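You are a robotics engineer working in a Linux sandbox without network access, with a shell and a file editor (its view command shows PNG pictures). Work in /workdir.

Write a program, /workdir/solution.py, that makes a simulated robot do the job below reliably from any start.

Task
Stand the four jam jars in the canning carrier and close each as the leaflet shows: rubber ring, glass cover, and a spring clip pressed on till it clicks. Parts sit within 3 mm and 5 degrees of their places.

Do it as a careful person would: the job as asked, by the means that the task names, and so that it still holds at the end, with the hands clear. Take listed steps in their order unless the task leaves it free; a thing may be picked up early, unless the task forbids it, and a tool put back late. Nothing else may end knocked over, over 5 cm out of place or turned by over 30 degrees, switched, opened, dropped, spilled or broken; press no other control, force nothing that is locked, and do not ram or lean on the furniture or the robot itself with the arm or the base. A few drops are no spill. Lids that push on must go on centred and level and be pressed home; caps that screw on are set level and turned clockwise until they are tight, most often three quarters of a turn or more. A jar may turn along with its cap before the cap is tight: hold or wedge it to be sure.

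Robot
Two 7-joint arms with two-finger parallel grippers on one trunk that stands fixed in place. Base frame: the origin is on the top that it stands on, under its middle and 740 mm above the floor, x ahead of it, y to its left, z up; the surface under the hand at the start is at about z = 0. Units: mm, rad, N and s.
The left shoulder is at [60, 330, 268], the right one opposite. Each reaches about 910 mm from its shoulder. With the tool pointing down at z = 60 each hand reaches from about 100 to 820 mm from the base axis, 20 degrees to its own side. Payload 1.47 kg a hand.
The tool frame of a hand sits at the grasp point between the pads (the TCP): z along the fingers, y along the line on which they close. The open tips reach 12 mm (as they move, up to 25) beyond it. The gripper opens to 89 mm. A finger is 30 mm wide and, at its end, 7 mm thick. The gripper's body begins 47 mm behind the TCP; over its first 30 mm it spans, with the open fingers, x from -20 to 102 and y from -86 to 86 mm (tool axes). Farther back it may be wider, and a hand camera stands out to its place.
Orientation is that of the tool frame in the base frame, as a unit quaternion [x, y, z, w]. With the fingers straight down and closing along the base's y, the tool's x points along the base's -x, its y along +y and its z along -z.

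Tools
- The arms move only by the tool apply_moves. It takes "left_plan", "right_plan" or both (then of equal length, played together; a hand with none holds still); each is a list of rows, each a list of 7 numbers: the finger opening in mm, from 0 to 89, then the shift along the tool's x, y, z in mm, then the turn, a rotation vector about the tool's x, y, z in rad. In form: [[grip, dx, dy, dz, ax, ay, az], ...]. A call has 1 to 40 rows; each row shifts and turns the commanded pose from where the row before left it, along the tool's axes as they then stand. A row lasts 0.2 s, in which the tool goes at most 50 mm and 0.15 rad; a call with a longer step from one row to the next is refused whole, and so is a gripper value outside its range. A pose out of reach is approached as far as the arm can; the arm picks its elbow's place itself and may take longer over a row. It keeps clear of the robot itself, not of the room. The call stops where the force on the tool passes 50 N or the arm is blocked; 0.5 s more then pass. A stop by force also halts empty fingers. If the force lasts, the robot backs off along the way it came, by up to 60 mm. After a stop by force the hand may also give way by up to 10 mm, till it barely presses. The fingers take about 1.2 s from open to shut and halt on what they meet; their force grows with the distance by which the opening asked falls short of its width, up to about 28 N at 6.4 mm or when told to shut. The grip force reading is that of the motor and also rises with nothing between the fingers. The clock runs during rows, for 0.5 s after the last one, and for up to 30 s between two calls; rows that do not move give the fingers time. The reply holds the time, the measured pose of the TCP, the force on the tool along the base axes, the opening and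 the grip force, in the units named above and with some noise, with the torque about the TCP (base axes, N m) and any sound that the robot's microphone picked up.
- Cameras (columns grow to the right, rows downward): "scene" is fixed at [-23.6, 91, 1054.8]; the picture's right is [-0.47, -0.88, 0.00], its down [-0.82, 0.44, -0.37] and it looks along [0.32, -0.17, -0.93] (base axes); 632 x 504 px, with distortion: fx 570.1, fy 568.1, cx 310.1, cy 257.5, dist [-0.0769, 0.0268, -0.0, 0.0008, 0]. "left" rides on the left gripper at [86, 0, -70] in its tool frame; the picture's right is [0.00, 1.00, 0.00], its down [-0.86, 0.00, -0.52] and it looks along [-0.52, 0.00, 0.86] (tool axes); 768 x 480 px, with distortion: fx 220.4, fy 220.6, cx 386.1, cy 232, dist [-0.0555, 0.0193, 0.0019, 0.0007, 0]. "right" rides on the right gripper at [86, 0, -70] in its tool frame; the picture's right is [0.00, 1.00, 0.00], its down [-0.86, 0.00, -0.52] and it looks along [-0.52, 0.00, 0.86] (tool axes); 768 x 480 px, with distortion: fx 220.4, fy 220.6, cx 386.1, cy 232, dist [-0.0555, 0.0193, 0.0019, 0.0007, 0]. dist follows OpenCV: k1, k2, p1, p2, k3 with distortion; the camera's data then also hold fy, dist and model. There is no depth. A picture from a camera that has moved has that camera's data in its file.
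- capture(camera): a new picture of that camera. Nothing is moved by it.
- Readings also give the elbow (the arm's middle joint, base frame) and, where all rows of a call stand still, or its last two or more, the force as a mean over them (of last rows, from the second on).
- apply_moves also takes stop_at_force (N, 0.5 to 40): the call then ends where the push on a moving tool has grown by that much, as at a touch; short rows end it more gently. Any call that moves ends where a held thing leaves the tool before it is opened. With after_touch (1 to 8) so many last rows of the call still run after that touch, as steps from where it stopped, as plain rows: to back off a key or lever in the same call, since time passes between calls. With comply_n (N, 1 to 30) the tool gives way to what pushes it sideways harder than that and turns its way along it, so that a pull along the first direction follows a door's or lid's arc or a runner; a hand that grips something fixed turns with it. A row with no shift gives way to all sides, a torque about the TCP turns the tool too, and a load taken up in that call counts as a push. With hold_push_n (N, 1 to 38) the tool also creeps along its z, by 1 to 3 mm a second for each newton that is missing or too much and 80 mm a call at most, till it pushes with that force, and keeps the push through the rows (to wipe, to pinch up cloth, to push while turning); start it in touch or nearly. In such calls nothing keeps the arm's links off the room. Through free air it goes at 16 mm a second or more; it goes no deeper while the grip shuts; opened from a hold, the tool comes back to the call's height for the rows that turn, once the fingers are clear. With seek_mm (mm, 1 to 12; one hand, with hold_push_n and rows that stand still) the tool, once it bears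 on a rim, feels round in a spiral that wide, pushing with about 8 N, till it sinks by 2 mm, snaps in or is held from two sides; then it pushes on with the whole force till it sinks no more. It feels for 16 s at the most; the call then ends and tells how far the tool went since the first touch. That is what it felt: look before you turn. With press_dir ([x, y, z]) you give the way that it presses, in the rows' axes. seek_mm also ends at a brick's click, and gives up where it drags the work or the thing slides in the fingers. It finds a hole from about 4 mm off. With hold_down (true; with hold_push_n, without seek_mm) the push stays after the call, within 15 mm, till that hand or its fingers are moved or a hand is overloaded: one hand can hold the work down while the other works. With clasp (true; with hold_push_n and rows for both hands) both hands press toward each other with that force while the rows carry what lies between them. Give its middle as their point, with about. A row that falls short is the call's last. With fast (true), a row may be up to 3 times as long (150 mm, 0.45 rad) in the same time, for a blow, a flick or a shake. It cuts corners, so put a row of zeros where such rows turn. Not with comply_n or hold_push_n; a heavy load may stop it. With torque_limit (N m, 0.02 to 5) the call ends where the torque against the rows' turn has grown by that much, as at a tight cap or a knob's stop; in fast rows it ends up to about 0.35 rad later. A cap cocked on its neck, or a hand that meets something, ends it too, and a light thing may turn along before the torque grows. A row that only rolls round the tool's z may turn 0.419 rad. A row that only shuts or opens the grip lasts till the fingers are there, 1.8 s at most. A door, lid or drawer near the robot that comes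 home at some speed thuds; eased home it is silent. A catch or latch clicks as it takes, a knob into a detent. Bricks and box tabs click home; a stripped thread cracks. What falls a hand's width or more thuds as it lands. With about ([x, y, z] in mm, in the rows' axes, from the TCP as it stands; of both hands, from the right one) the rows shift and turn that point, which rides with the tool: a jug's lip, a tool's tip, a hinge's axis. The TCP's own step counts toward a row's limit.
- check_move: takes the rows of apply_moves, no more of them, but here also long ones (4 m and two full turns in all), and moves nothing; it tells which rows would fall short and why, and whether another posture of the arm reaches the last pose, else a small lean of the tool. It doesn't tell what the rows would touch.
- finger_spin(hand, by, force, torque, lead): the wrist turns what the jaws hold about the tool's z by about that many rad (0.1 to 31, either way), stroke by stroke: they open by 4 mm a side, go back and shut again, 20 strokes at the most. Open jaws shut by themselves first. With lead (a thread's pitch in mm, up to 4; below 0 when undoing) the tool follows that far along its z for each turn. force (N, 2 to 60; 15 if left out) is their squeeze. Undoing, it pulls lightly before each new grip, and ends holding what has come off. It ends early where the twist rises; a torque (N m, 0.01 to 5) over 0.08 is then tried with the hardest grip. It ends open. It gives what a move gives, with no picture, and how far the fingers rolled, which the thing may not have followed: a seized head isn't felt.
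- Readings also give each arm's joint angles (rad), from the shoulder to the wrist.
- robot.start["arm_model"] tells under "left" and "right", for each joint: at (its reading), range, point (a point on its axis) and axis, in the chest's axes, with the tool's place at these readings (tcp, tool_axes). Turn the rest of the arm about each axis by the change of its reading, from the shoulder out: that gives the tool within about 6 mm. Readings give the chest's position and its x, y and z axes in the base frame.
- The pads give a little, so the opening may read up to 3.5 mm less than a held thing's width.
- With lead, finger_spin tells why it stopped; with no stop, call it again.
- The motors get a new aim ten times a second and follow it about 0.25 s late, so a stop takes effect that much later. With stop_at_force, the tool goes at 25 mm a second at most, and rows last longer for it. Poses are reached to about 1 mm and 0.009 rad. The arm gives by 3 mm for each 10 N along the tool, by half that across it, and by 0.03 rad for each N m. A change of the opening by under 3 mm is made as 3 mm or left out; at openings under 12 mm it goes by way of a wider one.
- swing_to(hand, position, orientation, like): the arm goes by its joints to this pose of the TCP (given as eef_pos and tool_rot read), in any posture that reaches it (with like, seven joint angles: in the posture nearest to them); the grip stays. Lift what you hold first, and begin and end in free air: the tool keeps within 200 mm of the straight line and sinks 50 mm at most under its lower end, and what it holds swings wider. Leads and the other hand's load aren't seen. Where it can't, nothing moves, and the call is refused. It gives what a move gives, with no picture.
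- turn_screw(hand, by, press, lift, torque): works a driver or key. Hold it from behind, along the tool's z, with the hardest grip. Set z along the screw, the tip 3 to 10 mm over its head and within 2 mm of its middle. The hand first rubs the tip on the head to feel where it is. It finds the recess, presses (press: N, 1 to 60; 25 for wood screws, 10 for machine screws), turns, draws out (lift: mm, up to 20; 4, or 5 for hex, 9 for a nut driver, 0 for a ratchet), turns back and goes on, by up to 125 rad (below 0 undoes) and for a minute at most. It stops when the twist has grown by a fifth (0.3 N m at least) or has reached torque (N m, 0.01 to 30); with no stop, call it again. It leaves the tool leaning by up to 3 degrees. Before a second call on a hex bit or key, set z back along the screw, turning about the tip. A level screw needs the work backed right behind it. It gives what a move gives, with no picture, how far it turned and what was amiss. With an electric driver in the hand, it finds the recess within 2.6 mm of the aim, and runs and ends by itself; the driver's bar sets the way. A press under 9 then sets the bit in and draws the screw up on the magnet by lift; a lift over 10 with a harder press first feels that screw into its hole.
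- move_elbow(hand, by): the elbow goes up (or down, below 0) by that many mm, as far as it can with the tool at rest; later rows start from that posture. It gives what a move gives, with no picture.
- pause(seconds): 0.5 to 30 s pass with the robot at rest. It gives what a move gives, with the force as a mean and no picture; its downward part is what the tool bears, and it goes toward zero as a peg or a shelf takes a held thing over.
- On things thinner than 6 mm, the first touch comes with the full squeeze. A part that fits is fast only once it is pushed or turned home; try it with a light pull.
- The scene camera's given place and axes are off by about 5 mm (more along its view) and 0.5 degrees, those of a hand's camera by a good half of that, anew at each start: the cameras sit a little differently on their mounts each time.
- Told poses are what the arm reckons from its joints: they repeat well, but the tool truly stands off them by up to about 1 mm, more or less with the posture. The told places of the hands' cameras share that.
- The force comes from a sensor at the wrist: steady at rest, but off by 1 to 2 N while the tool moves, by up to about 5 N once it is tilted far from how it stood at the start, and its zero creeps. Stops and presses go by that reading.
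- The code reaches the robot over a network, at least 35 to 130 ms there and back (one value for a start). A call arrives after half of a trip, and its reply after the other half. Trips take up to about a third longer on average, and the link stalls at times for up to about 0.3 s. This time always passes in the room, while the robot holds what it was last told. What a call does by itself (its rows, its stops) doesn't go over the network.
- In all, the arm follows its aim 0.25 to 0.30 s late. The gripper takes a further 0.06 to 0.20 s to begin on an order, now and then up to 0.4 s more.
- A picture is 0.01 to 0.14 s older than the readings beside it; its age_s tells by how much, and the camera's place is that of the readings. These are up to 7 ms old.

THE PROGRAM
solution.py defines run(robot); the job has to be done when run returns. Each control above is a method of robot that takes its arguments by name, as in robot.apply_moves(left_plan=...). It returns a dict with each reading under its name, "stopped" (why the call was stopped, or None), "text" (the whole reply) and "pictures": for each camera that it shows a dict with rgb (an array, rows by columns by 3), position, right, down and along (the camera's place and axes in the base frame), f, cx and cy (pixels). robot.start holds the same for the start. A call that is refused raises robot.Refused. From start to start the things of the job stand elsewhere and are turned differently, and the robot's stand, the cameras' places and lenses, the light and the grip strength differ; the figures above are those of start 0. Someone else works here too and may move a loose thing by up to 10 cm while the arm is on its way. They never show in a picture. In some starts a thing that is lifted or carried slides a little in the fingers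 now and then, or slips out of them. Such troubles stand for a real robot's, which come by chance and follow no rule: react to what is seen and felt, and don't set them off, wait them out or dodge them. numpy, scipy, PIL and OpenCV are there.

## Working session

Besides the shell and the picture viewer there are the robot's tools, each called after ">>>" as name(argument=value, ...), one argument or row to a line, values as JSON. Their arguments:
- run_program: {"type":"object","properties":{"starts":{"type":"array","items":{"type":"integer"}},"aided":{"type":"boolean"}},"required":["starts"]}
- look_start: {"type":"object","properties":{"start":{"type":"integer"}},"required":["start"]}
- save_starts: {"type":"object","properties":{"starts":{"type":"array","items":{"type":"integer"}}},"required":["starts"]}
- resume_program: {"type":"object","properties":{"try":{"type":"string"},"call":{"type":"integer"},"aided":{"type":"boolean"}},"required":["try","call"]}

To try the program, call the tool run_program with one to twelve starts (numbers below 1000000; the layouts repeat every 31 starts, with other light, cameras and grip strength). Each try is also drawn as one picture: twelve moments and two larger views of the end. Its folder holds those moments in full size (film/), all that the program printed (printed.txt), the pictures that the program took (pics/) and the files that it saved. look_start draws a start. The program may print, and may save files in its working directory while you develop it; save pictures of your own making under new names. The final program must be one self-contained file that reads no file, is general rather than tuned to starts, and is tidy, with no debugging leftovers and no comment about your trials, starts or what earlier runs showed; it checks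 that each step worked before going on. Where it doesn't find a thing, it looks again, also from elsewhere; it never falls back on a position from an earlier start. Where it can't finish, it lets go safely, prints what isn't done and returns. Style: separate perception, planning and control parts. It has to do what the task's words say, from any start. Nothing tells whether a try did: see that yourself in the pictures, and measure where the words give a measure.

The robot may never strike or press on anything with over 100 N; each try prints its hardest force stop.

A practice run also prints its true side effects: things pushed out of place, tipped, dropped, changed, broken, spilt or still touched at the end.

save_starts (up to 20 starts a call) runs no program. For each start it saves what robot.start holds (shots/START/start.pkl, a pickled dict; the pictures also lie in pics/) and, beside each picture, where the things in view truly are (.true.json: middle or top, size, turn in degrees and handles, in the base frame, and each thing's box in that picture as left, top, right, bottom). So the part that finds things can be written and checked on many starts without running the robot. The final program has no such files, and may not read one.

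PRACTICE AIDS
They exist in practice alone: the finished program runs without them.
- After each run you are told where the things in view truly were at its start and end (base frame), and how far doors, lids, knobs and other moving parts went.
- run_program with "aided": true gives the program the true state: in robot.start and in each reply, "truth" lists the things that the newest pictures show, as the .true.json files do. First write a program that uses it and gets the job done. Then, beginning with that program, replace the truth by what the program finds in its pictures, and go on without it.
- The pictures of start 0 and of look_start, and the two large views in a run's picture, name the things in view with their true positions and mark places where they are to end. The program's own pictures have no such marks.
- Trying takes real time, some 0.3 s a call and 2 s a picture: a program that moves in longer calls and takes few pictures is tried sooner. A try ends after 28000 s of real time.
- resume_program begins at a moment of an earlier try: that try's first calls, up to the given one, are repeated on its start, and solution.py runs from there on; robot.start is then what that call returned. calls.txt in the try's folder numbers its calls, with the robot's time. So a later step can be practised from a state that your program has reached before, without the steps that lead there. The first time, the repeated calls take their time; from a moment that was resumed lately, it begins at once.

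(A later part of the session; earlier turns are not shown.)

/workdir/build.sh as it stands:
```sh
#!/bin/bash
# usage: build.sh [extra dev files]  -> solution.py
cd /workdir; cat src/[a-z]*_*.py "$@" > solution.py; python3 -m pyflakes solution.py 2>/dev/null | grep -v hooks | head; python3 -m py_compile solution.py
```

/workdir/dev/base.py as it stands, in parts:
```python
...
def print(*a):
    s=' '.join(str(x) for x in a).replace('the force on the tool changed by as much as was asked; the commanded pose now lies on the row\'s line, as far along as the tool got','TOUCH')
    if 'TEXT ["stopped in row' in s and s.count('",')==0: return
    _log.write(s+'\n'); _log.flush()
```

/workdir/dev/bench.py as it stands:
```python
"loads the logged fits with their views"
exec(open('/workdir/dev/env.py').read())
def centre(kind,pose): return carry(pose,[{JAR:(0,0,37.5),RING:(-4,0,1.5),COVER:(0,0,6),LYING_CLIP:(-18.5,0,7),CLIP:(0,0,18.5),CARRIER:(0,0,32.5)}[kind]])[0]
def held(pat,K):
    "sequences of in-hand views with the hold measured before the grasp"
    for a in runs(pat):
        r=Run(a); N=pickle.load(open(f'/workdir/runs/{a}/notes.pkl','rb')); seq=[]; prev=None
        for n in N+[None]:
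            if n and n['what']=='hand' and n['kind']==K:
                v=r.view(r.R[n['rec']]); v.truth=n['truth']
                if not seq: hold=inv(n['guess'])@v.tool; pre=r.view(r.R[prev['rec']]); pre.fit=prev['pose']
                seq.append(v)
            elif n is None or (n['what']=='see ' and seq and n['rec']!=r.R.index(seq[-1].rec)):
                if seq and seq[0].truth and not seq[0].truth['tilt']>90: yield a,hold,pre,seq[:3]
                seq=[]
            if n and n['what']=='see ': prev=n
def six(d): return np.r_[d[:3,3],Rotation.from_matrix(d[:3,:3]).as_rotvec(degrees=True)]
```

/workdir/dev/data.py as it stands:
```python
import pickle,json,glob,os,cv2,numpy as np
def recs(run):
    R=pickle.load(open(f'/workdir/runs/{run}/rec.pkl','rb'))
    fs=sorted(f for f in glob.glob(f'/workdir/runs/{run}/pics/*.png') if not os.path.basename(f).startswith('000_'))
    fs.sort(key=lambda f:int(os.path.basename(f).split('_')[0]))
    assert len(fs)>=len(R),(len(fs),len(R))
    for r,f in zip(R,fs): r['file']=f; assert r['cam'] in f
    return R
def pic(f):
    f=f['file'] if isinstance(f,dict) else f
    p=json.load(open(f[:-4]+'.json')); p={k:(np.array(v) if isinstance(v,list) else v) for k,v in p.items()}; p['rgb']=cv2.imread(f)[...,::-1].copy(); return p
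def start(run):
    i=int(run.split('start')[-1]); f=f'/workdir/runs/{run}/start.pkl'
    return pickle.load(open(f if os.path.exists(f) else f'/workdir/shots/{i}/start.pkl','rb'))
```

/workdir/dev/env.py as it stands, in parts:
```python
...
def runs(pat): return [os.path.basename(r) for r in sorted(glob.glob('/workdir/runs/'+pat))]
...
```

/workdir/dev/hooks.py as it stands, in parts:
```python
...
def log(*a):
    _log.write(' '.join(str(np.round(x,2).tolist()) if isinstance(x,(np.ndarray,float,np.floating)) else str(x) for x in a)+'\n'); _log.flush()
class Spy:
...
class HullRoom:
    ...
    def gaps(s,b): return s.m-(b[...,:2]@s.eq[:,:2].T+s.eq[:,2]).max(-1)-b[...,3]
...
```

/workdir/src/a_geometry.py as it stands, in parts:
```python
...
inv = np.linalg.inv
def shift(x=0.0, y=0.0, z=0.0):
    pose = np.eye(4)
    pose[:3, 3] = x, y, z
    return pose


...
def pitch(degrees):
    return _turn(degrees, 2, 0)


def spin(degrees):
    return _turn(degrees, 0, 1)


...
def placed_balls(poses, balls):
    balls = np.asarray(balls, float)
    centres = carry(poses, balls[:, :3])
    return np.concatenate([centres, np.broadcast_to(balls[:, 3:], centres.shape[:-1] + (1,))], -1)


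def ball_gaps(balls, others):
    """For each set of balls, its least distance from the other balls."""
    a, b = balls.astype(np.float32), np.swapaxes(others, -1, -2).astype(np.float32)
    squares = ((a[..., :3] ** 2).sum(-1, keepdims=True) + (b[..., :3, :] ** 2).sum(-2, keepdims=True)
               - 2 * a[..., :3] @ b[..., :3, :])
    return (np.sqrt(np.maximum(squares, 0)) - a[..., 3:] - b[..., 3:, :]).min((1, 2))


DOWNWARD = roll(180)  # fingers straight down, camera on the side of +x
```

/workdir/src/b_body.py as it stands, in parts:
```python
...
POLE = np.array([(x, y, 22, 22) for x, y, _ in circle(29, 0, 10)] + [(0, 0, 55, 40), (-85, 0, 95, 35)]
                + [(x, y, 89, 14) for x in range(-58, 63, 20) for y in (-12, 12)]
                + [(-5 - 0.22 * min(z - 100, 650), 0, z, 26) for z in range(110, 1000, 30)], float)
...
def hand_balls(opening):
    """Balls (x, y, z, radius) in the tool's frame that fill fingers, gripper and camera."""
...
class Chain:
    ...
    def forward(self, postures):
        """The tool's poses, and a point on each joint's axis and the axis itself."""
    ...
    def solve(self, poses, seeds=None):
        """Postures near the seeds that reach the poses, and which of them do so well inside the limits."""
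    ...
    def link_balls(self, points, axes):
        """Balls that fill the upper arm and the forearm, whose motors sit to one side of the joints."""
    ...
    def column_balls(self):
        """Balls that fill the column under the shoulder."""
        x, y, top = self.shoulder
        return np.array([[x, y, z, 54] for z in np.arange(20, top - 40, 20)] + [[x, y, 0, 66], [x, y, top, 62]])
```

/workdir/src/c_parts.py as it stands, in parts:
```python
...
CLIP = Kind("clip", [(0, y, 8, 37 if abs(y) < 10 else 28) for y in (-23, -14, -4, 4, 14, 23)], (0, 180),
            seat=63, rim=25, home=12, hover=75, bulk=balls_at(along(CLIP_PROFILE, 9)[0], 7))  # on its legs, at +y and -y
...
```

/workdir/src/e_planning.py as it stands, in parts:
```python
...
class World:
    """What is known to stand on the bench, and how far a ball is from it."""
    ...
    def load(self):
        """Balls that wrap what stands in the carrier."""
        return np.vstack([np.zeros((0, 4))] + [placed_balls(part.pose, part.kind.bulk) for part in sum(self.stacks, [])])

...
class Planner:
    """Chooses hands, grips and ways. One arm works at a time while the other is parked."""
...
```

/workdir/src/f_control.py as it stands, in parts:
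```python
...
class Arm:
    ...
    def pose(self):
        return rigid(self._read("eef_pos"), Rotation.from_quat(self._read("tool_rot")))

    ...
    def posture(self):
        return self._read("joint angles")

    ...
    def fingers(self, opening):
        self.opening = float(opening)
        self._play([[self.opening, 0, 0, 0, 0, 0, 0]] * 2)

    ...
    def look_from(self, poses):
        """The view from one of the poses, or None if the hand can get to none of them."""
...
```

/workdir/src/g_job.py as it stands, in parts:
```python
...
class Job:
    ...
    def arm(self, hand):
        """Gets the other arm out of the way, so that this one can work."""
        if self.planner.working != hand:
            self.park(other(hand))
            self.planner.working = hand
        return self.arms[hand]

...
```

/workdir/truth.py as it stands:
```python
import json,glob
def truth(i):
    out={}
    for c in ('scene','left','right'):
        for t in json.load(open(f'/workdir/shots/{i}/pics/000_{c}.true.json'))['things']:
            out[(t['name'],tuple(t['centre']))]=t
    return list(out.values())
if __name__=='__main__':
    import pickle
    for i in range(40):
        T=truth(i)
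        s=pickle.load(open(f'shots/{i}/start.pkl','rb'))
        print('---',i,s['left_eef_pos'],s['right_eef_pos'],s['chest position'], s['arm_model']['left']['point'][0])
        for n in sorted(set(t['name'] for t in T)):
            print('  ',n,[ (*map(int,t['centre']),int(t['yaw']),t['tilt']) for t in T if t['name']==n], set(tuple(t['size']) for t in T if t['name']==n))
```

View /workdir/view/a.png

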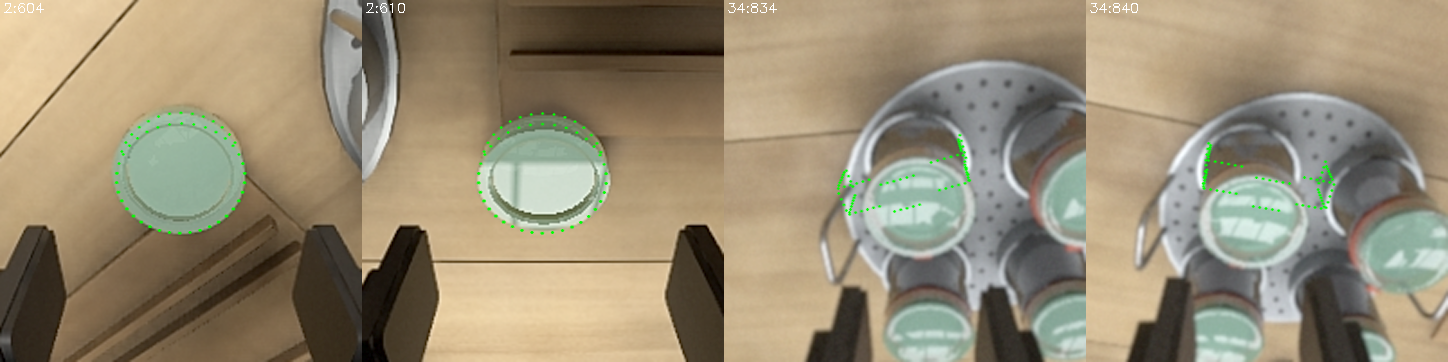

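```bash
cd /workdir && cat > dev/t_bias.py <<'EOF'
exec(open('/workdir/dev/bench.py').read())
out={}; cl=[[],[]]
for a in runs(sys.argv[1]):
    N=pickle.load(open(f'/workdir/runs/{a}/notes.pkl','rb')); R=pickle.load(open(f'/workdir/runs/{a}/rec.pkl','rb')); row={}
    for i,n in enumerate(N):
        if n['what']=='see ' and n['kind']=='CLIP' and n['truth']: cl[int(np.linalg.norm(centre(CLIP,n['pose'])-n['truth']['centre'])<5)].append(n['score'])
        if n['what']!='see ' or not n['truth']: continue
        h=[m for m in N[max(0,i-3):i] if m['rec']==n['rec'] and m['what']=='hand' and m['truth']]
        if not h: continue
        h=h[0]; rec=R[n['rec']]; M=Rotation.from_quat(rec['state'][rec['cam']+'_tool_rot']).as_matrix(); ax=spin(np.degrees(np.arctan2(M[1,0],M[0,0])))[:3,:3]
        k,ks=globals()[h['kind']],globals()[n['kind']]
        eh=(centre(k,h['pose'])-h['truth']['centre'])@ax; es=(centre(ks,n['pose'])-n['truth']['centre'])@ax
        if np.abs(np.r_[eh,es]).max()<4: out.setdefault((h['kind'],'low' if h['pose'][2,3]<k.seat+k.rim+20 else 'high'),[]).append(np.r_[eh,es[:2],(es-eh)[:2]]); row.setdefault(h['kind'],[]).append((es-eh)[0])
    if '-v' in sys.argv: print(a,{k:round(np.mean(v),1) for k,v in row.items()})
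for k,D in sorted(out.items()): D=np.array(D); print(k,len(D),'held',D[:,:3].mean(0),'support',D[:,3:5].mean(0),'placing error',D[:,5:].mean(0),'sd',D[:,5:].std(0))
print('clip scores false',np.sort(cl[0])[::-1][:12],'true',np.sort(cl[1])[:6])
EOF
python3 dev/t_bias.py '01[67]*' -v
```

```text
016_start0 {'JAR': np.float64(0.0), 'RING': np.float64(-0.6), 'COVER': np.float64(0.2), 'CLIP': np.float64(-0.2)}
016_start2 {'JAR': np.float64(-0.0), 'RING': np.float64(-0.9)}
017_start0 {'JAR': np.float64(0.1), 'RING': np.float64(-0.8), 'COVER': np.float64(0.3), 'CLIP': np.float64(-0.4)}
017_start2 {'JAR': np.float64(-0.4), 'RING': np.float64(-0.8), 'COVER': np.float64(0.8)}
017_start32 {'JAR': np.float64(0.4), 'RING': np.float64(-0.5), 'COVER': np.float64(0.6), 'CLIP': np.float64(-0.7)}
017_start34 {'JAR': np.float64(0.5), 'RING': np.float64(-0.3), 'COVER': np.float64(0.5), 'CLIP': np.float64(-1.3)}
017_start36 {'JAR': np.float64(-0.2), 'RING': np.float64(-0.8), 'COVER': np.float64(0.9), 'CLIP': np.float64(-1.9)}
017_start38 {'JAR': np.float64(-0.0), 'RING': np.float64(-1.4), 'COVER': np.float64(0.7), 'CLIP': np.float64(-1.5)}
('CLIP', 'high') 10 held [ 1.02 -0.    0.38] support [-0.1   0.23] placing error [-1.12  0.24] sd [0.68 0.41]
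('CLIP', 'low') 7 held [1.   0.39 0.98] support [-0.23  0.22] placing error [-1.23 -0.17] sd [0.8  0.62]
('COVER', 'high') 26 held [-0.24  0.22 -0.27] support [0.25 0.25] placing error [0.49 0.03] sd [0.63 0.67]
('COVER', 'low') 27 held [-0.32  0.11 -0.43] support [0.3  0.15] placing error [0.61 0.04] sd [0.77 0.66]
('JAR', 'high') 31 held [ 0.22  0.06 -0.15] support [0.15 0.2 ] placing error [-0.07  0.15] sd [0.7  0.51]
('JAR', 'low') 31 held [-0.08  0.03 -0.21] support [0.12 0.09] placing error [0.19 0.06] sd [0.54 0.45]
('RING', 'high') 31 held [ 0.58 -0.01  0.5 ] support [-0.37  0.02] placing error [-0.95  0.03] sd [0.58 0.48]
('RING', 'low') 31 held [0.46 0.06 0.46] support [-0.09 -0.21] placing error [-0.55 -0.27] sd [0.53 0.69]
clip scores false [0.61 0.51 0.51 0.5  0.49 0.48 0.48 0.46 0.45 0.45 0.45 0.44] true [0.39 0.41 0.42 0.42 0.42 0.42]
```

```bash
cd /workdir && n=$(grep -n "HIGH ring 6" runs/017_start34/log.txt | head -1 | cut -d: -f1); ./lg 017_start34 $((n-40)) $((n+42)) 120 | grep -v "wide\|tip " | cut -c1-100; sed -n 1423,1600p runs/017_start34/log.txt | grep "see  clip" | awk '{printf "%s ",$4}'
```

```text
 see ring s 0.51 d [0.8,-0.7,0] [0,-0.7] err [1.5,-0.3,-0.5] yaw -1
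402 a l [247.9,-154.8,50.6] F [-0.4,0.3,0] w19.9   aim [-0.2,0,-0.3] 0.29
403 cap
 see ring s 0.53 d [-0.7,0.2,0] [0,-0.1] err [0.8,-0.1,-0.5] yaw -1
404 a l [246.7,-154.3,37.9] F [-0.1,0.4,-0.1] w19.9   aim [-0.7,0.2,-0.5] 0.24
405 cap
 see ring s 0.52 d [0.6,-0.2,0] [0,0] err [1.3,-0.3,-0.5] yaw -1
406 a l [246.6,-154.2,37.7] F [-0.1,0.4,0] w10.1 
407 a l [246.8,-154.5,93.4] F [-0.4,0.5,-0.3] w10.1   aim [-0.6,0,0] 0.24
408 cap
 hand ring s 0.52 d [0.1,-0.5,0.2] [0,0] err [0.7,-0.4,0.7] yaw 0
409 swing l [333,93.5,151.2] F [-0.3,0.3,-0.3] w10.1 dq 0.01 
410 a l [332.9,93.4,151.2] F [-0.2,0.2,-0.3] w10.1 
411 cap
 hand ring s 0.55 d [0.1,0,0] [0,0] err [1.1,0.1,0.6] yaw 1
 see jar s 0.49 d [-0.2,-0.5,0] [0,0] err [0.7,0.5,-0.5]
412 a l [333.1,94.1,114.9] F [-0.2,0.3,-0.2] w10.1   aim [0.1,-0.1,-0.2] 0.24
413 cap
 hand ring s 0.49 d [-0.1,0,0] [0,0] err [1,-0.5,0.1] yaw 1
 see jar s 0.52 d [-1,1.2,0] [0,0] err [1.8,-0.7,-0.5]
414 a l [334.1,92.5,110.1] F [-0.2,0.2,-0.2] w10.1   aim [-0.1,-0.5,0] 0.24
415 a l [333.7,92.6,105.1] F [-0.2,0.4,-0.1] w10.1   aim [-0.5,-0.4,0] 0.16
416 a l [333.7,92.6,103.9] F [-0.5,0.3,-0.2] w10.1   aim [-0.5,-0.4,0.3] 0.16
417 a l [333.7,92.5,101.8] F [-0.3,0.4,-0.1] w10.1   aim [-0.5,-0.5,-0.3] 0.24
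418 a l [333.7,92.4,101.7] F [-1.5,0.9,2.5] w10.1   aim [-0.5,-0.6,1.1] 0.24
HIGH ring 6.56
419 a l [334.2,92.7,105.4] F [-0.4,0.3,0] w10.1   aim [0,-0.3,0.3] 0.24
420 a l [335.3,92.8,105.5] F [-0.4,0.1,0.1] w10.1   aim [-0.3,-0.2,0.4] 0.24
421 a l [335.4,92.9,103.7] F [-0.4,0.2,-0.1] w10.1   aim [-0.2,-0.1,0.1] 0.16
422 a l [335.3,92.9,102.6] F [-0.3,0.3,-0.1] w10.1   aim [-0.3,-0.1,0.5] 0.24
423 a l [335.6,92.1,102.5] F [-2.4,0.8,4.6] w10.1   aim [0,-0.9,1.9] 0.33
HIGH ring 7.36
424 a l [335,92.6,104.9] F [-0.2,-0.1,-0.3] w10.1   aim [-0.6,-0.4,-0.2] 0.16
425 a l [332.8,92.4,104.8] F [0,0.4,-0.3] w10.1   aim [0.1,-0.6,-0.3] 0.24
426 a l [332.6,92.3,104] F [-0.1,0.4,-0.3] w10.1   aim [-0.1,-0.7,0.4] 0.24
427 a l [332.5,92.6,101.5] F [0,0.5,-0.3] w10.1   aim [-0.2,-0.4,-0.6] 0.16
428 a l [332.4,92.4,100.5] F [-0.2,0.4,-0.3] w10.1   aim [-0.3,-0.6,-0.1] 0.24
429 a l [332.4,92.4,99.8] F [-0.1,0.3,0.4] w10.1   aim [-0.3,-0.6,0.7] 0.24
430 a l [332.1,92.7,97.4] F [-0.3,0.4,0.1] w10.1   aim [-0.6,-0.3,-0.2] 0.16
431 a l [332.2,92.7,96.5] F [-0.2,0.4,0] w10.1   aim [-0.5,-0.3,0.4] 0.16
432 a l [332.3,92.4,95.5] F [-1.9,1.1,3.4] w10.1   aim [-0.4,-0.6,0.9] 0.24
HIGH ring 0.36
433 a l [332.1,92.5,94.3] F [-0.2,0.4,0.2] w19.5 
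434 a l [332.6,92.8,149.6] F [-0.4,0.2,0.1] w19.5   aim [-0.1,-0.2,0] 0.23
435 cap
 see ring s 0.52 d [-0.6,-0.2,0] [0,-0.3] err [1.2,0.1,-0.5] yaw 0
PLACED ring [-0.6,-0.25] -0.33
MOVE left ring [375,-154,15] -> seat [375,7,73] tilt 8 w 10 cost 7.68 cpu 0.22
436 a l [332.4,92.7,149.2] F [-0.4,0.5,0] w19.5 
437 swing l [333.5,-154.6,94.4] F [-0.2,0.6,0] w19.5 dq 0.02 
438 a l [333.5,-154.6,94.3] F [0,0.4,-0.1] w19.5 
439 cap
 see ring s 0.5 d [0.6,-0.7,0] [0,-0.4] err [1.4,0.2,-0.5] yaw -0
0.31 0.35 0.35 0.36 0.35 0.37 0.37 0.44 0.35 0.36 0.45 0.37 0.37 0.42 0.36 0.37 0.45 0.37 0.37 0.41 0.34 
```

```bash
cd /workdir && grep -h -B3 "REFUSED" runs/017_start0/log.txt | grep -v "aim\|^--" | sed -E 's/([0-9]\.[0-9]{2})[0-9]+/\1/g; s/, /,/g; s/ F .* q / q /; s/ F .*//' | cut -c1-330; grep -h REFUSED runs/01[1-6]*/log.txt | sed -E 's/([0-9]\.[0-9]{2})[0-9]+/\1/g; s/, /,/g' | cut -c1-260 | head -12
```

```text
MOVE right clip [176.0,-376.0,0.0] -> spot [505.0,-360.0,0.0] tilt 30 w 61 cost 8.18 cpu 9.36
823 apply r [270.3,-20.3,191.8]
824 swing r [293.3,-276.0,138.9] q [0.13,-0.48,0.01,2.73,0.10,1.13,-0.34]  
825 swing_to REFUSED it found no way there; nothing moved {'hand': 'right','position': [168.77,-362.57,92.49],'like': [-0.66,-0.68,0.00,3.03,0.19,1.28,0.27],'orientation': [0.83,-0.48,-0.22,-0.12]}
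STOCK True [('clip',168,-360,0,-61)] carrier [243.28,-74.23] 20.89 leaflet [595.6,44.77]
MOVE left clip [176.0,-376.0,0.0] -> spot [430.0,135.0,0.0] tilt 15 w 10.5 cost 9.88 cpu 9.24
868 apply l [360.3,60.1,329.9]
869 swing_to REFUSED it found no way there; nothing moved {'hand': 'left','position': [161.04,-347.91,95.10],'like': [1.33,0.83,0.02,1.23,0.27,1.01,1.72],'orientation': [0.95,0.25,-0.12,0.03]}
MOVE right clip [176.0,-376.0,0.0] -> spot [325.0,270.0,0.0] tilt 30 w 61 cost 11.77 cpu 7.96
912 apply r [360.0,-59.8,329.7]
913 swing r [325.5,-300.0,205.0] q [0.04,-0.47,-0.00,2.52,0.09,1.33,-0.79]  
914 swing_to REFUSED it found no way there; nothing moved {'hand': 'right','position': [168.77,-362.46,92.49],'like': [-0.66,-0.68,0.00,3.03,0.19,1.28,-2.86],'orientation': [0.48,0.83,0.12,-0.22]}
STOCK True [('clip',168,-360,0,-60)] carrier [243.28,-74.23] 20.89 leaflet [595.6,44.77]
MOVE left clip [177.0,-376.0,0.0] -> spot [430.0,135.0,0.0] tilt 30 w 10.5 cost 11.59 cpu 6.65
957 apply l [359.9,60.3,329.6]
958 swing_to REFUSED it found no way there; nothing moved {'hand': 'left','position': [162.41,-347.36,96.21],'like': [1.24,0.80,0.05,1.33,0.58,0.95,1.47],'orientation': [0.93,0.25,-0.24,0.06]}
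1002 apply r [350.0,-330.0,520.3]
1003 apply l [349.9,330.4,519.8]
1004 swing l [435.1,-58.7,357.6] q [0.55,0.21,0.07,1.46,0.42,1.50,-0.96]  
1005 swing_to REFUSED it found no way there; nothing moved {'hand': 'left','position': [167.40,-344.32,95.33],'like': [1.14,0.83,0.08,1.36,0.87,1.02,-1.93],'orientation': [-0.23,0.89,-0.09,-0.37]}
77 swing_to REFUSED it found no way there; nothing moved
95 swing_to REFUSED it found no way there; nothing moved {'hand': 'left','position': [149.72,-257.18,93.40],'like': [1.36,0.58,0.01,1.61,0.15,0.98,1.18],'orientation': [0.99,-0.05,-0.06,-0.00]}
66 swing_to REFUSED it found no way there; nothing moved {'hand': 'right','position': [104.09,203.24,169.38],'like': [1.26,0.28,0.03,1.91,0.60,1.03,1.22],'orientation': [0.95,-0.12,-0.25,-0.03]}
217 swing_to REFUSED it found no way there; nothing moved {'hand': 'right','position': [107.18,203.11,169.38],'like': [1.25,0.28,0.03,1.91,0.60,1.04,1.21],'orientation': [0.95,-0.12,-0.25,-0.03]}
329 swing_to REFUSED it found no way there; nothing moved {'hand': 'right','position': [113.81,199.79,169.19],'like': [1.38,0.17,0.01,2.05,0.29,0.78,1.98],'orientation': [0.91,-0.37,-0.12,-0.04]}
436 swing_to REFUSED it found no way there; nothing moved {'hand': 'right','position': [115.93,199.48,169.19],'like': [1.36,0.20,0.01,1.99,0.31,0.87,1.70],'orientation': [0.95,-0.25,-0.12,-0.03]}
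547 swing_to REFUSED it found no way there; nothing moved {'hand': 'right','position': [113.84,200.02,169.19],'like': [1.41,0.14,0.01,2.11,0.25,0.69,2.29],'orientation': [0.85,-0.49,-0.11,-0.06]}
705 swing_to REFUSED it found no way there; nothing moved {'hand': 'right','position': [100.49,209.08,169.38],'like': [1.32,0.14,0.05,2.14,0.71,0.66,1.62],'orientation': [0.89,-0.36,-0.23,-0.09]}
```

```bash
cd /workdir && python3 - <<'EOF'
import sys,numpy as np
sys.path.insert(0,'/workdir')
from truth import truth
import pickle
for i in range(31):
    s=pickle.load(open(f'shots/{i}/start.pkl','rb')); cols=[np.array(s['arm_model'][h]['point'][0][:2])+s['chest position'][:2] for h in ('left','right')]
    o=[]
    for t in truth(i):
        c=np.array(t['centre'][:2]); d=min(np.linalg.norm(c-k) for k in cols); p=np.linalg.norm(c)
        if d<150 or p<150: o.append('%s(%d,%d)%s%d'%(t['name'].split()[-1][:3],*c,'c' if d<p else 'p',min(d,p)))
    if o: print(i,' '.join(o),end=' | ')
print(cols)
EOF
cat > dev/ex10.py <<'EOF'

def run(robot):
    job=Job(Spy(robot)); arm=job.arm('left'); R=robot
    def rows_to(a,b):
        w=inv(a)@b; return [40.,*w[:3,3].tolist(),*Rotation.from_matrix(w[:3,:3]).as_rotvec().tolist()]
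    job.world.room=None; job.arm('right'); job.arm('left')
    p=shift(300,-200,200)@spin(-90)@DOWNWARD
    arm.look_from(p[None]); log(arm.pose[:3,3])
    for z in (25,100):
      for turn in (-180,-90,0):
        a=shift(260,-300,z)@spin(turn)@DOWNWARD
        rows=[rows_to(arm.aim,a)]+[rows_to(a,shift(-4,-0.6)@a)]*39
        r=R.check_move(left_plan=rows); log(z,turn,list(r) if z==25 and turn==0 else '',r['text'])
EOF
./build.sh dev/hooks.py dev/ex10.py
```

```text
0 cli(168,-359)c111 | 4 jar(105,203)c134 | 5 cli(177,-288)c124 | 6 cov(105,31)p109 | 7 cov(28,215)c119 | 8 jar(158,381)c110 | 10 jar(57,190)c140 cov(176,307)c118 | 11 cov(113,-17)p114 cli(163,-312)c104 | 12 cli(114,-455)c136 | 13 jar(120,223)c122 | 14 cli(137,-410)c111 | 15 jar(196,338)c136 cli(151,-220)c142 | 16 jar(19,-131)p132 | 17 jar(171,258)c132 cli(86,-201)c131 | 23 cli(94,-84)p126 | 24 cov(200,324)c140 | 25 jar(129,211)c137 | 26 jar(124,461)c145 cli(133,-55)p143 | 27 cov(177,338)c117 | 28 cli(106,-42)p114 | 29 cov(203,296)c146 | 30 rin(186,-261)c143 rin(180,-345)c120 | [array([ 60. , 329.8]), array([  60. , -330.2])]
```

>>> run_program(
  starts=[0],
  aided=true,
)

```text
start 0: the program ran to its end; ended at 15 s after 16 calls; force stops 0; side effects: none; picture: runs/018_start0/film.png
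truly, at the start (base frame, mm): canning carrier middle [243.0, -74.0, 33.0], turned -159.0 degrees; fresh jam jar middle [265.0, 118.0, 38.0], turned 5.0 degrees; rubber sealing ring middle [283.0, -255.0, 17.0], turned -89.0 degrees; glass cover middle [437.0, 281.0, 6.0], turned -44.0 degrees; fresh jam jar middle [274.0, 322.0, 38.0], turned -41.0 degrees; rubber sealing ring middle [280.0, -345.0, 17.0], turned -90.0 degrees; glass cover middle [427.0, 92.0, 6.0], turned 97.0 degrees; fresh jam jar middle [309.0, 222.0, 38.0], turned -119.0 degrees; rubber sealing ring middle [370.0, -255.0, 17.0], turned -90.0 degrees; glass cover middle [413.0, 176.0, 6.0], turned -179.0 degrees; fresh jam jar middle [511.0, -142.0, 38.0], turned 75.0 degrees; rubber sealing ring middle [370.0, -345.0, 17.0], turned -90.0 degrees; glass cover middle [445.0, -19.0, 6.0], turned -130.0 degrees; spring clip middle [232.0, -527.0, 7.0], turned 44.0 degrees; spring clip middle [168.0, -359.0, 7.0], turned -150.0 degrees; spring clip middle [508.0, -380.0, 7.0], turned 129.0 degrees
truly, at the end (base frame, mm): canning carrier middle [243.0, -74.0, 33.0], turned -159.0 degrees; fresh jam jar middle [265.0, 118.0, 38.0], turned 5.0 degrees; rubber sealing ring middle [283.0, -255.0, 17.0], turned -89.0 degrees; glass cover middle [437.0, 281.0, 6.0], turned -44.0 degrees; fresh jam jar middle [274.0, 322.0, 38.0], turned -41.0 degrees; rubber sealing ring middle [280.0, -345.0, 17.0], turned -90.0 degrees; glass cover middle [427.0, 92.0, 6.0], turned 97.0 degrees; fresh jam jar middle [309.0, 222.0, 38.0], turned -119.0 degrees; rubber sealing ring middle [370.0, -255.0, 17.0], turned -90.0 degrees; glass cover middle [413.0, 176.0, 6.0], turned -179.0 degrees; fresh jam jar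 middle [511.0, -142.0, 38.0], turned 75.0 degrees; rubber sealing ring middle [370.0, -345.0, 17.0], turned -90.0 degrees; glass cover middle [445.0, -19.0, 6.0], turned -130.0 degrees; spring clip middle [232.0, -527.0, 7.0], turned 44.0 degrees; spring clip middle [168.0, -359.0, 7.0], turned -150.0 degrees; spring clip middle [508.0, -380.0, 7.0], turned 129.0 degrees
```

```bash
cd /workdir && tail -7 runs/018_start0/log.txt | cut -c1-700
```

```text
[299.7, -199.7, 199.9]
25 -180  left hand would fall short: row 7, 8, 9, 10, 11, 12, 13, 14, 15, 16, 17, 18, 19, 20, 21, 22, 23, 24, 25, 26, 27, 28, 29, 30, 31, 32, 33, 34, 35, 36, 37, 38, 39, 40 (row 7: the arm would meet the robot's body; short by 3.0 mm and 0.0 rad; no clear posture reaches the last pose from here)
25 -90  left hand would fall short: row 11, 12, 13, 14, 15, 16, 17, 18, 19, 20, 21, 22, 23, 24, 25, 26, 27, 28, 29, 30, 31, 32, 33, 34, 35, 36, 37, 38, 39, 40 (row 11: the arm would meet the robot's body; short by 7.0 mm and 0.0 rad; no clear posture reaches the last pose from here)
25 0 ['stopped', 'text', 'left hand would fall short', 'truth', 'pictures'] left hand would fall short: row 19, 20, 21, 22, 23, 24, 25, 26, 27, 28, 29, 30, 31, 32, 33, 34, 35, 36, 37, 38, 39, 40 (row 19: the arm would meet the other arm; short by 4.0 mm and 0.0 rad; no clear posture reaches the last pose from here)
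100 -180  left hand would fall short: row 8, 9, 10, 11, 12, 13, 14, 15, 16, 17, 18, 19, 20, 21, 22, 23, 24, 25, 26, 27, 28, 29, 30, 31, 32, 33, 34, 35, 36, 37, 38, 39, 40 (row 8: the arm would meet the other arm; short by 4.0 mm and 0.0 rad; no clear posture reaches the last pose from here)
100 -90  left hand would fall short: row 13, 14, 15, 16, 17, 18, 19, 20, 21, 22, 23, 24, 25, 26, 27, 28, 29, 30, 31, 32, 33, 34, 35, 36, 37, 38, 39, 40 (row 13: the arm would meet the robot's body; short by 3.0 mm and 0.0 rad; no clear posture reaches the last pose from here)
100 0  left hand would fall short: row 21, 22, 23, 24, 25, 26, 27, 28, 29, 30, 31, 32, 33, 34, 35, 36, 37, 38, 39, 40 (row 21: the arm would meet the other arm; short by 5.0 mm and 0.0 rad; no clear posture reaches the last pose from here)
```

```bash
cd /workdir && cat > dev/ex10.py <<'EOF'

import re
def run(robot):
    job=Job(Spy(robot)); R=robot; rs=np.random.RandomState(1); out=[]
    def rows_to(a,b,g):
        w=inv(a)@b; return [g,*w[:3,3].tolist(),*Rotation.from_matrix(w[:3,:3]).as_rotvec().tolist()]
    job.world.room=None; job.arm('left'); job.arm('right'); job.arm('left'); arm=job.arms['left']; P=job.planner; ch=P.chains['left']
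    for name,c,home in (('other',(60,-330),(300,-150)),('pole',(0,0),(300,100)),('own',(60,330),(330,330))):
        arm.look_from((shift(*home,200)@DOWNWARD)[None])
        for g in (88.,20.):
            arm.fingers(g); n=0
            while n<70:
                b={'other':rs.uniform(-10,80),'pole':rs.uniform(-40,80),'own':rs.uniform(-100,80)}[name]; d=spin(b)[:2,0]
                a=shift(*(c+235*d),rs.choice([25,25,65,100,170]))@spin(rs.uniform(-180,180))@DOWNWARD@pitch(rs.choice([0,0,15,30,45,55,-15,-30]))
                line=np.array([shift(*(-4*k*d))@a for k in range(39)]); q,good=ch.solve(line[:1],arm.posture[None])
                if not good[0] or P.gaps('left',q,hand_balls(88))[0]<10 : continue
                n+=1; r=R.check_move(left_plan=[rows_to(arm.aim,a,g)]+[rows_to(line[0],line[1],g)]*38)
                out.append(dict(name=name,g=g,line=line,text=r['text'],q=q[0]))
    pickle.dump((out,P.resting),open('probe.pkl','wb')); pickle.dump({k:v for k,v in robot.start.items() if k!='pictures'},open('start.pkl','wb'))
EOF
./build.sh dev/hooks.py dev/ex10.py
cat > dev/t_self.py <<'EOF'
exec(open('/workdir/dev/env.py').read())
import re
D,rest=pickle.load(open(glob.glob('/workdir/runs/019*/probe.pkl')[0],'rb')); st=pickle.load(open(glob.glob('/workdir/runs/019*/start.pkl')[0],'rb'))
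P=Planner(st,World()); P.resting=rest; ch=P.chains['left']; B=[]
for d in D:
    m=re.search(r'\(row (\d+): (.*?); short by ([0-9.]+) mm',d['text']); row,why=(int(m[1]),m[2]) if m else (40,'free')
    if row==1: B.append(dict(d,why='first '+why,row=1)); continue
    q=d['q'][None]; qs=[]
    for p in d['line']: q,good=ch.solve(p[None],q); qs.append(q[0])
    B.append(dict(d,why=why,row=row,qs=np.array(qs)))
def parts(b,k,g=88):
    tool,pt,ax=ch.forward(b['qs'][k:k+1]); own=placed_balls(b['line'][k:k+1],hand_balls(g)); L=ch.link_balls(pt,ax)
    return [ball_gaps(x,y)[0] for x,y in ((own,rest['right']),(own,POLE),(own,ch.column_balls()),(own,L[:,:4]),(L,rest['right']),(L,POLE),(L[:,7:],ch.column_balls()))]
if __name__=='__main__':
  import collections
  print(collections.Counter((b['name'],b['why'][-22:]) for b in B))
  for name in ('other','pole','own'):
    for g in (88,20):
        G=np.array([parts(b,b['row']-2,g) for b in B if b['name']==name and b['g']==g and b['row']>1 and 'meet' in b['why']])
        if len(G):
            for j in set(G.argmin(1)): print(name,g,'limit',j,(G.argmin(1)==j).sum(),np.percentile(G.min(1)[G.argmin(1)==j],[0,10,50,90,100]).round())
EOF
```

```text
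(no output)
```

>>> run_program(
  starts=[0],
  aided=true,
)

```text
start 0: the program ran to its end; ended at 54 s after 441 calls; force stops 0; side effects: none; picture: runs/019_start0/film.png
truly, at the start (base frame, mm): canning carrier middle [243.0, -74.0, 33.0], turned -159.0 degrees; fresh jam jar middle [265.0, 118.0, 38.0], turned 5.0 degrees; rubber sealing ring middle [283.0, -255.0, 17.0], turned -89.0 degrees; glass cover middle [437.0, 281.0, 6.0], turned -44.0 degrees; fresh jam jar middle [274.0, 322.0, 38.0], turned -41.0 degrees; rubber sealing ring middle [280.0, -345.0, 17.0], turned -90.0 degrees; glass cover middle [427.0, 92.0, 6.0], turned 97.0 degrees; fresh jam jar middle [309.0, 222.0, 38.0], turned -119.0 degrees; rubber sealing ring middle [370.0, -255.0, 17.0], turned -90.0 degrees; glass cover middle [413.0, 176.0, 6.0], turned -179.0 degrees; fresh jam jar middle [511.0, -142.0, 38.0], turned 75.0 degrees; rubber sealing ring middle [370.0, -345.0, 17.0], turned -90.0 degrees; glass cover middle [445.0, -19.0, 6.0], turned -130.0 degrees; spring clip middle [232.0, -527.0, 7.0], turned 44.0 degrees; spring clip middle [168.0, -359.0, 7.0], turned -150.0 degrees; spring clip middle [508.0, -380.0, 7.0], turned 129.0 degrees
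truly, at the end (base frame, mm): canning carrier middle [243.0, -74.0, 33.0], turned -159.0 degrees; fresh jam jar middle [265.0, 118.0, 38.0], turned 5.0 degrees; rubber sealing ring middle [283.0, -255.0, 17.0], turned -89.0 degrees; glass cover middle [437.0, 281.0, 6.0], turned -44.0 degrees; fresh jam jar middle [274.0, 322.0, 38.0], turned -41.0 degrees; rubber sealing ring middle [280.0, -345.0, 17.0], turned -90.0 degrees; glass cover middle [427.0, 92.0, 6.0], turned 97.0 degrees; fresh jam jar middle [309.0, 222.0, 38.0], turned -119.0 degrees; rubber sealing ring middle [370.0, -255.0, 17.0], turned -90.0 degrees; glass cover middle [413.0, 176.0, 6.0], turned -179.0 degrees; fresh jam jar middle [511.0, -142.0, 38.0], turned 75.0 degrees; rubber sealing ring middle [370.0, -345.0, 17.0], turned -90.0 degrees; glass cover middle [445.0, -19.0, 6.0], turned -130.0 degrees; spring clip middle [232.0, -527.0, 7.0], turned 44.0 degrees; spring clip middle [168.0, -359.0, 7.0], turned -150.0 degrees; spring clip middle [508.0, -380.0, 7.0], turned 129.0 degrees
```

```bash
cd /workdir && python3 dev/t_self.py
```

```text
Counter({('own', " meet the robot's body"): 110, ('pole', 'free'): 79, ('other', 'uld meet the other arm'): 74, ('other', " meet the robot's body"): 59, ('pole', " meet the robot's body"): 57, ('own', '(1 is at the shoulder)'): 28, ('other', '(1 is at the shoulder)'): 6, ('pole', '(1 is at the shoulder)'): 4, ('own', 'free'): 2, ('other', 't the arm is stretched'): 1})
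other 88 limit 0 56 [-15.  -9.   3.  18.  31.]
other 88 limit 4 6 [-2. -0.  4. 27. 48.]
other 20 limit 0 47 [-13. -10.  -1.  23.  30.]
other 20 limit 4 8 [-4. -0. 11. 53. 72.]
pole 88 limit 0 1 [131. 131. 131. 131. 131.]
pole 88 limit 1 25 [-25. -21. -10.  62. 106.]
pole 88 limit 5 1 [-11. -11. -11. -11. -11.]
pole 88 limit 6 1 [-9. -9. -9. -9. -9.]
pole 20 limit 0 2 [116. 119. 132. 145. 149.]
pole 20 limit 1 13 [-23. -21. -14.  52. 104.]
pole 20 limit 5 2 [-38. -36. -30. -24. -22.]
own 88 limit 1 1 [5. 5. 5. 5. 5.]
own 88 limit 2 39 [-0.  3. 11. 24. 35.]
own 88 limit 3 3 [-27. -23.  -8.  -5.  -4.]
own 88 limit 5 2 [-13. -12. -12. -11. -11.]
own 88 limit 6 14 [ 2.  9. 27. 32. 36.]
own 20 limit 2 38 [-6.  2. 15. 26. 31.]
own 20 limit 3 4 [-5. -3.  6. 16. 18.]
own 20 limit 6 9 [13. 17. 27. 29. 39.]
```

```bash
cd /workdir && cat > dev/t_self2.py <<'EOF'
__name__='x'; exec(open('/workdir/dev/t_self.py').read())
C={'other':(60,-330.2),'own':(60,329.8),'pole':(0,0)}
rows=[]
for b in B:
    if b['row']>1 and 'meet' in b['why']:
        T=b['line'][b['row']-2]; c=np.array(C[b['name']]); d=c-T[:2,3]; tilt=np.degrees(np.arctan2(T[2,0],-T[2,2])); y=T[:3,1]; x=np.array([-y[1],y[0]]); 
        az=np.degrees(np.arctan2(d@y[:2],d@x)); g=parts(b,b['row']-2,88)
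        rows.append((b['name'],round(tilt),abs(round(az)),round(T[2,3]),round(np.linalg.norm(d)),int(b['g']),'A' if 'other arm' in b['why'] else 'B',int(np.argmin(g)),round(float(min(g)))))
for name in ('other','own','pole'):
    for t in (0,30,45) if name!='pole' else (0,):
        print(name,t,' '.join('%d/z%d:%d%s%d(%d)'%(r[2],r[3],r[4],r[6],r[7],r[8]) for r in sorted(rows,key=lambda r:r[2]) if r[0]==name and r[1]==t))
EOF
python3 dev/t_self2.py
```

```text
other 0 4/z65:171A0(-3) 6/z170:227A0(8) 6/z170:191A0(9) 17/z100:163A0(-1) 25/z170:219A0(5) 28/z25:151B0(-6) 30/z100:155B0(10) 35/z25:155B0(10) 36/z65:171A0(-2) 43/z25:159A0(-11) 45/z100:155A0(8) 49/z100:151A0(-4) 51/z170:191A0(2) 53/z25:143A0(-15) 53/z25:131B4(9) 56/z100:159A0(-2) 60/z25:183B4(48) 60/z100:155B0(29) 61/z25:139B0(7) 65/z100:135B0(6) 72/z170:167B0(28) 72/z25:207B0(71) 77/z25:143B0(5) 81/z65:155B0(15) 91/z100:179A0(15) 98/z25:155A0(-11) 99/z100:151B0(11) 117/z170:171A0(-1) 122/z100:135B0(13) 130/z170:139A0(-25) 133/z25:127A4(2) 142/z65:135A0(-8) 143/z25:127A4(2) 144/z100:119A0(-4) 145/z25:147A0(-13) 145/z25:123A4(1) 149/z65:123B4(6) 149/z25:127A0(-14) 149/z65:127A0(-10) 149/z25:119A4(-4) 153/z170:119A0(13) 154/z25:127A4(2) 156/z100:143A0(-7) 157/z100:127A0(21) 157/z65:131B4(12) 158/z65:167A0(-3) 163/z25:167A0(-10) 168/z25:131B4(5) 173/z25:139A0(-15) 173/z100:151A0(-3) 174/z25:127A0(-11)
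other 30 12/z100:123A0(7) 20/z170:143A0(-10) 26/z100:115A0(3) 26/z170:179A0(-1) 34/z65:107B0(-2) 36/z170:131A0(-2) 48/z170:155A0(-1) 63/z65:103B0(-3) 68/z170:123B0(14) 76/z170:151A0(-2) 105/z170:195A0(-5) 125/z65:179A0(21) 136/z170:163A0(-17)
other 45 1/z170:155A0(2) 2/z170:99B0(11) 20/z65:111B0(26) 38/z65:103B0(11) 39/z65:103B0(10) 48/z170:135A0(-7) 66/z100:115A0(4) 80/z65:143B0(23) 84/z100:115B0(-5) 96/z170:131A0(-7) 112/z65:147B0(-5) 116/z65:155A0(-3) 152/z170:219A4(-2)
own 0 6/z170:187B2(19) 7/z25:183B2(20) 7/z25:207B6(21) 8/z25:183B2(20) 14/z100:179B6(17) 27/z100:223B6(34) 29/z100:143B2(-1) 35/z170:147B2(5) 37/z170:143B2(5) 66/z170:119B2(-9) 73/z25:179B6(27) 75/z170:131B2(-6) 77/z100:151B2(12) 78/z100:151B5(-13) 87/z25:179B6(27) 89/z25:179B6(27) 96/z100:159B2(18) 100/z170:127B2(-12) 106/z170:123B2(-12) 111/z170:123B2(-9) 117/z170:115B2(-9) 119/z25:179B6(27) 119/z25:179B6(27) 120/z170:127B2(2) 124/z25:179B6(27) 136/z25:179B6(27) 142/z170:119B2(10) 148/z25:179B6(27) 153/z170:123B2(17) 157/z170:127B2(22) 166/z170:123B2(21) 171/z170:131B2(31) 171/z25:179B6(27) 171/z170:123B2(23) 177/z170:131B5(-11)
own 30 17/z100:119B2(5) 36/z65:119B2(10) 53/z65:107B2(5) 81/z65:115B2(-8) 91/z170:139B2(3) 98/z170:147B2(5) 105/z100:127B2(-19) 107/z100:163B6(11) 108/z170:135B2(-13) 112/z170:135B2(-14) 117/z170:135B2(-14)
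own 45 35/z170:95B2(3) 40/z170:107B2(13) 43/z170:103B2(7) 44/z170:107B2(11) 45/z170:103B2(6) 47/z100:107B2(8) 47/z65:111B2(12) 57/z100:103B2(-1) 59/z100:127B2(22) 62/z170:119B2(13) 67/z100:99B2(-8) 72/z170:123B2(16) 76/z170:127B2(15) 81/z65:119B2(2) 92/z170:139B2(7) 94/z100:151B2(15) 108/z170:155B2(6) 117/z65:167B6(2)
pole 0 2/z65:115B1(-9) 3/z100:107B1(-7) 28/z25:95B1(-16) 37/z25:223B1(72) 43/z25:91B1(-18) 76/z25:115B1(-19) 87/z100:91B1(-14) 92/z25:95B1(-29) 106/z100:87B1(-12) 107/z25:111B1(-25) 140/z25:91B1(-23)
```

```bash
cd /workdir && cat > dev/t_self2.py <<'EOF'
__name__='x'; exec(open('/workdir/dev/t_self.py').read())
def col(y,top,r=54): return np.array([[60,y,z,r] for z in np.arange(0,top+1,10)])
S=[b for b in B if b['row']>1 and 'body' in b['why'] and b['name']!='pole']
def feats(b,k,g,top):
    tool,pt,ax=ch.forward(b['qs'][k:k+1]); own=placed_balls(b['line'][k:k+1],hand_balls(g)); L=ch.link_balls(pt,ax); C=np.vstack([col(329.8,top),col(-330.2,top)])
    return ball_gaps(own,C)[0],ball_gaps(L[:,7:],C)[0]
for g in (20,40,55,70):
  for top in (140,170,200,268):
    G=np.array([feats(b,b['row']-2,g,top) for b in S]); m=np.minimum(G[:,0],G[:,1]-5); print(g,top,np.percentile(m,[0,10,25,50,75,90,97]).round(),end=' | ')
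  print()
A=[b for b in B if b['row']>1 and 'other arm' in b['why']]
for g in (20,55):
    G=np.array([parts(b,b['row']-2,g) for b in A])[:,[0,4]]; print('other arm',g,np.percentile(G.min(1),[0,10,25,50,75,90,100]).round())
EOF
python3 dev/t_self2.py
```

```text
20 140 [ 4. 18. 26. 40. 50. 65. 77.] | 20 170 [-2. 16. 23. 33. 47. 59. 75.] | 20 200 [-2. 13. 20. 29. 43. 54. 73.] | 20 268 [-2. 10. 18. 26. 36. 45. 50.] | 
40 140 [ 4. 13. 21. 35. 43. 62. 74.] | 40 170 [-2. 10. 17. 28. 39. 58. 74.] | 40 200 [-2.  9. 14. 26. 38. 53. 72.] | 40 268 [-2.  8. 12. 24. 33. 39. 46.] | 
55 140 [-2.  9. 18. 29. 39. 61. 74.] | 55 170 [-3.  6. 14. 25. 34. 53. 72.] | 55 200 [-3.  5. 10. 22. 32. 48. 68.] | 55 268 [-3.  3.  9. 20. 29. 36. 43.] | 
70 140 [-9.  6. 16. 26. 36. 58. 73.] | 70 170 [-10.   3.  10.  21.  30.  50.  70.] | 70 200 [-10.  -0.   7.  19.  30.  46.  66.] | 70 268 [-10.  -1.   7.  18.  27.  36.  41.] | 
other arm 20 [-15. -11.  -7.  -2.   4.  13.  31.]
other arm 55 [-15. -11.  -7.  -2.   4.  13.  23.]
```

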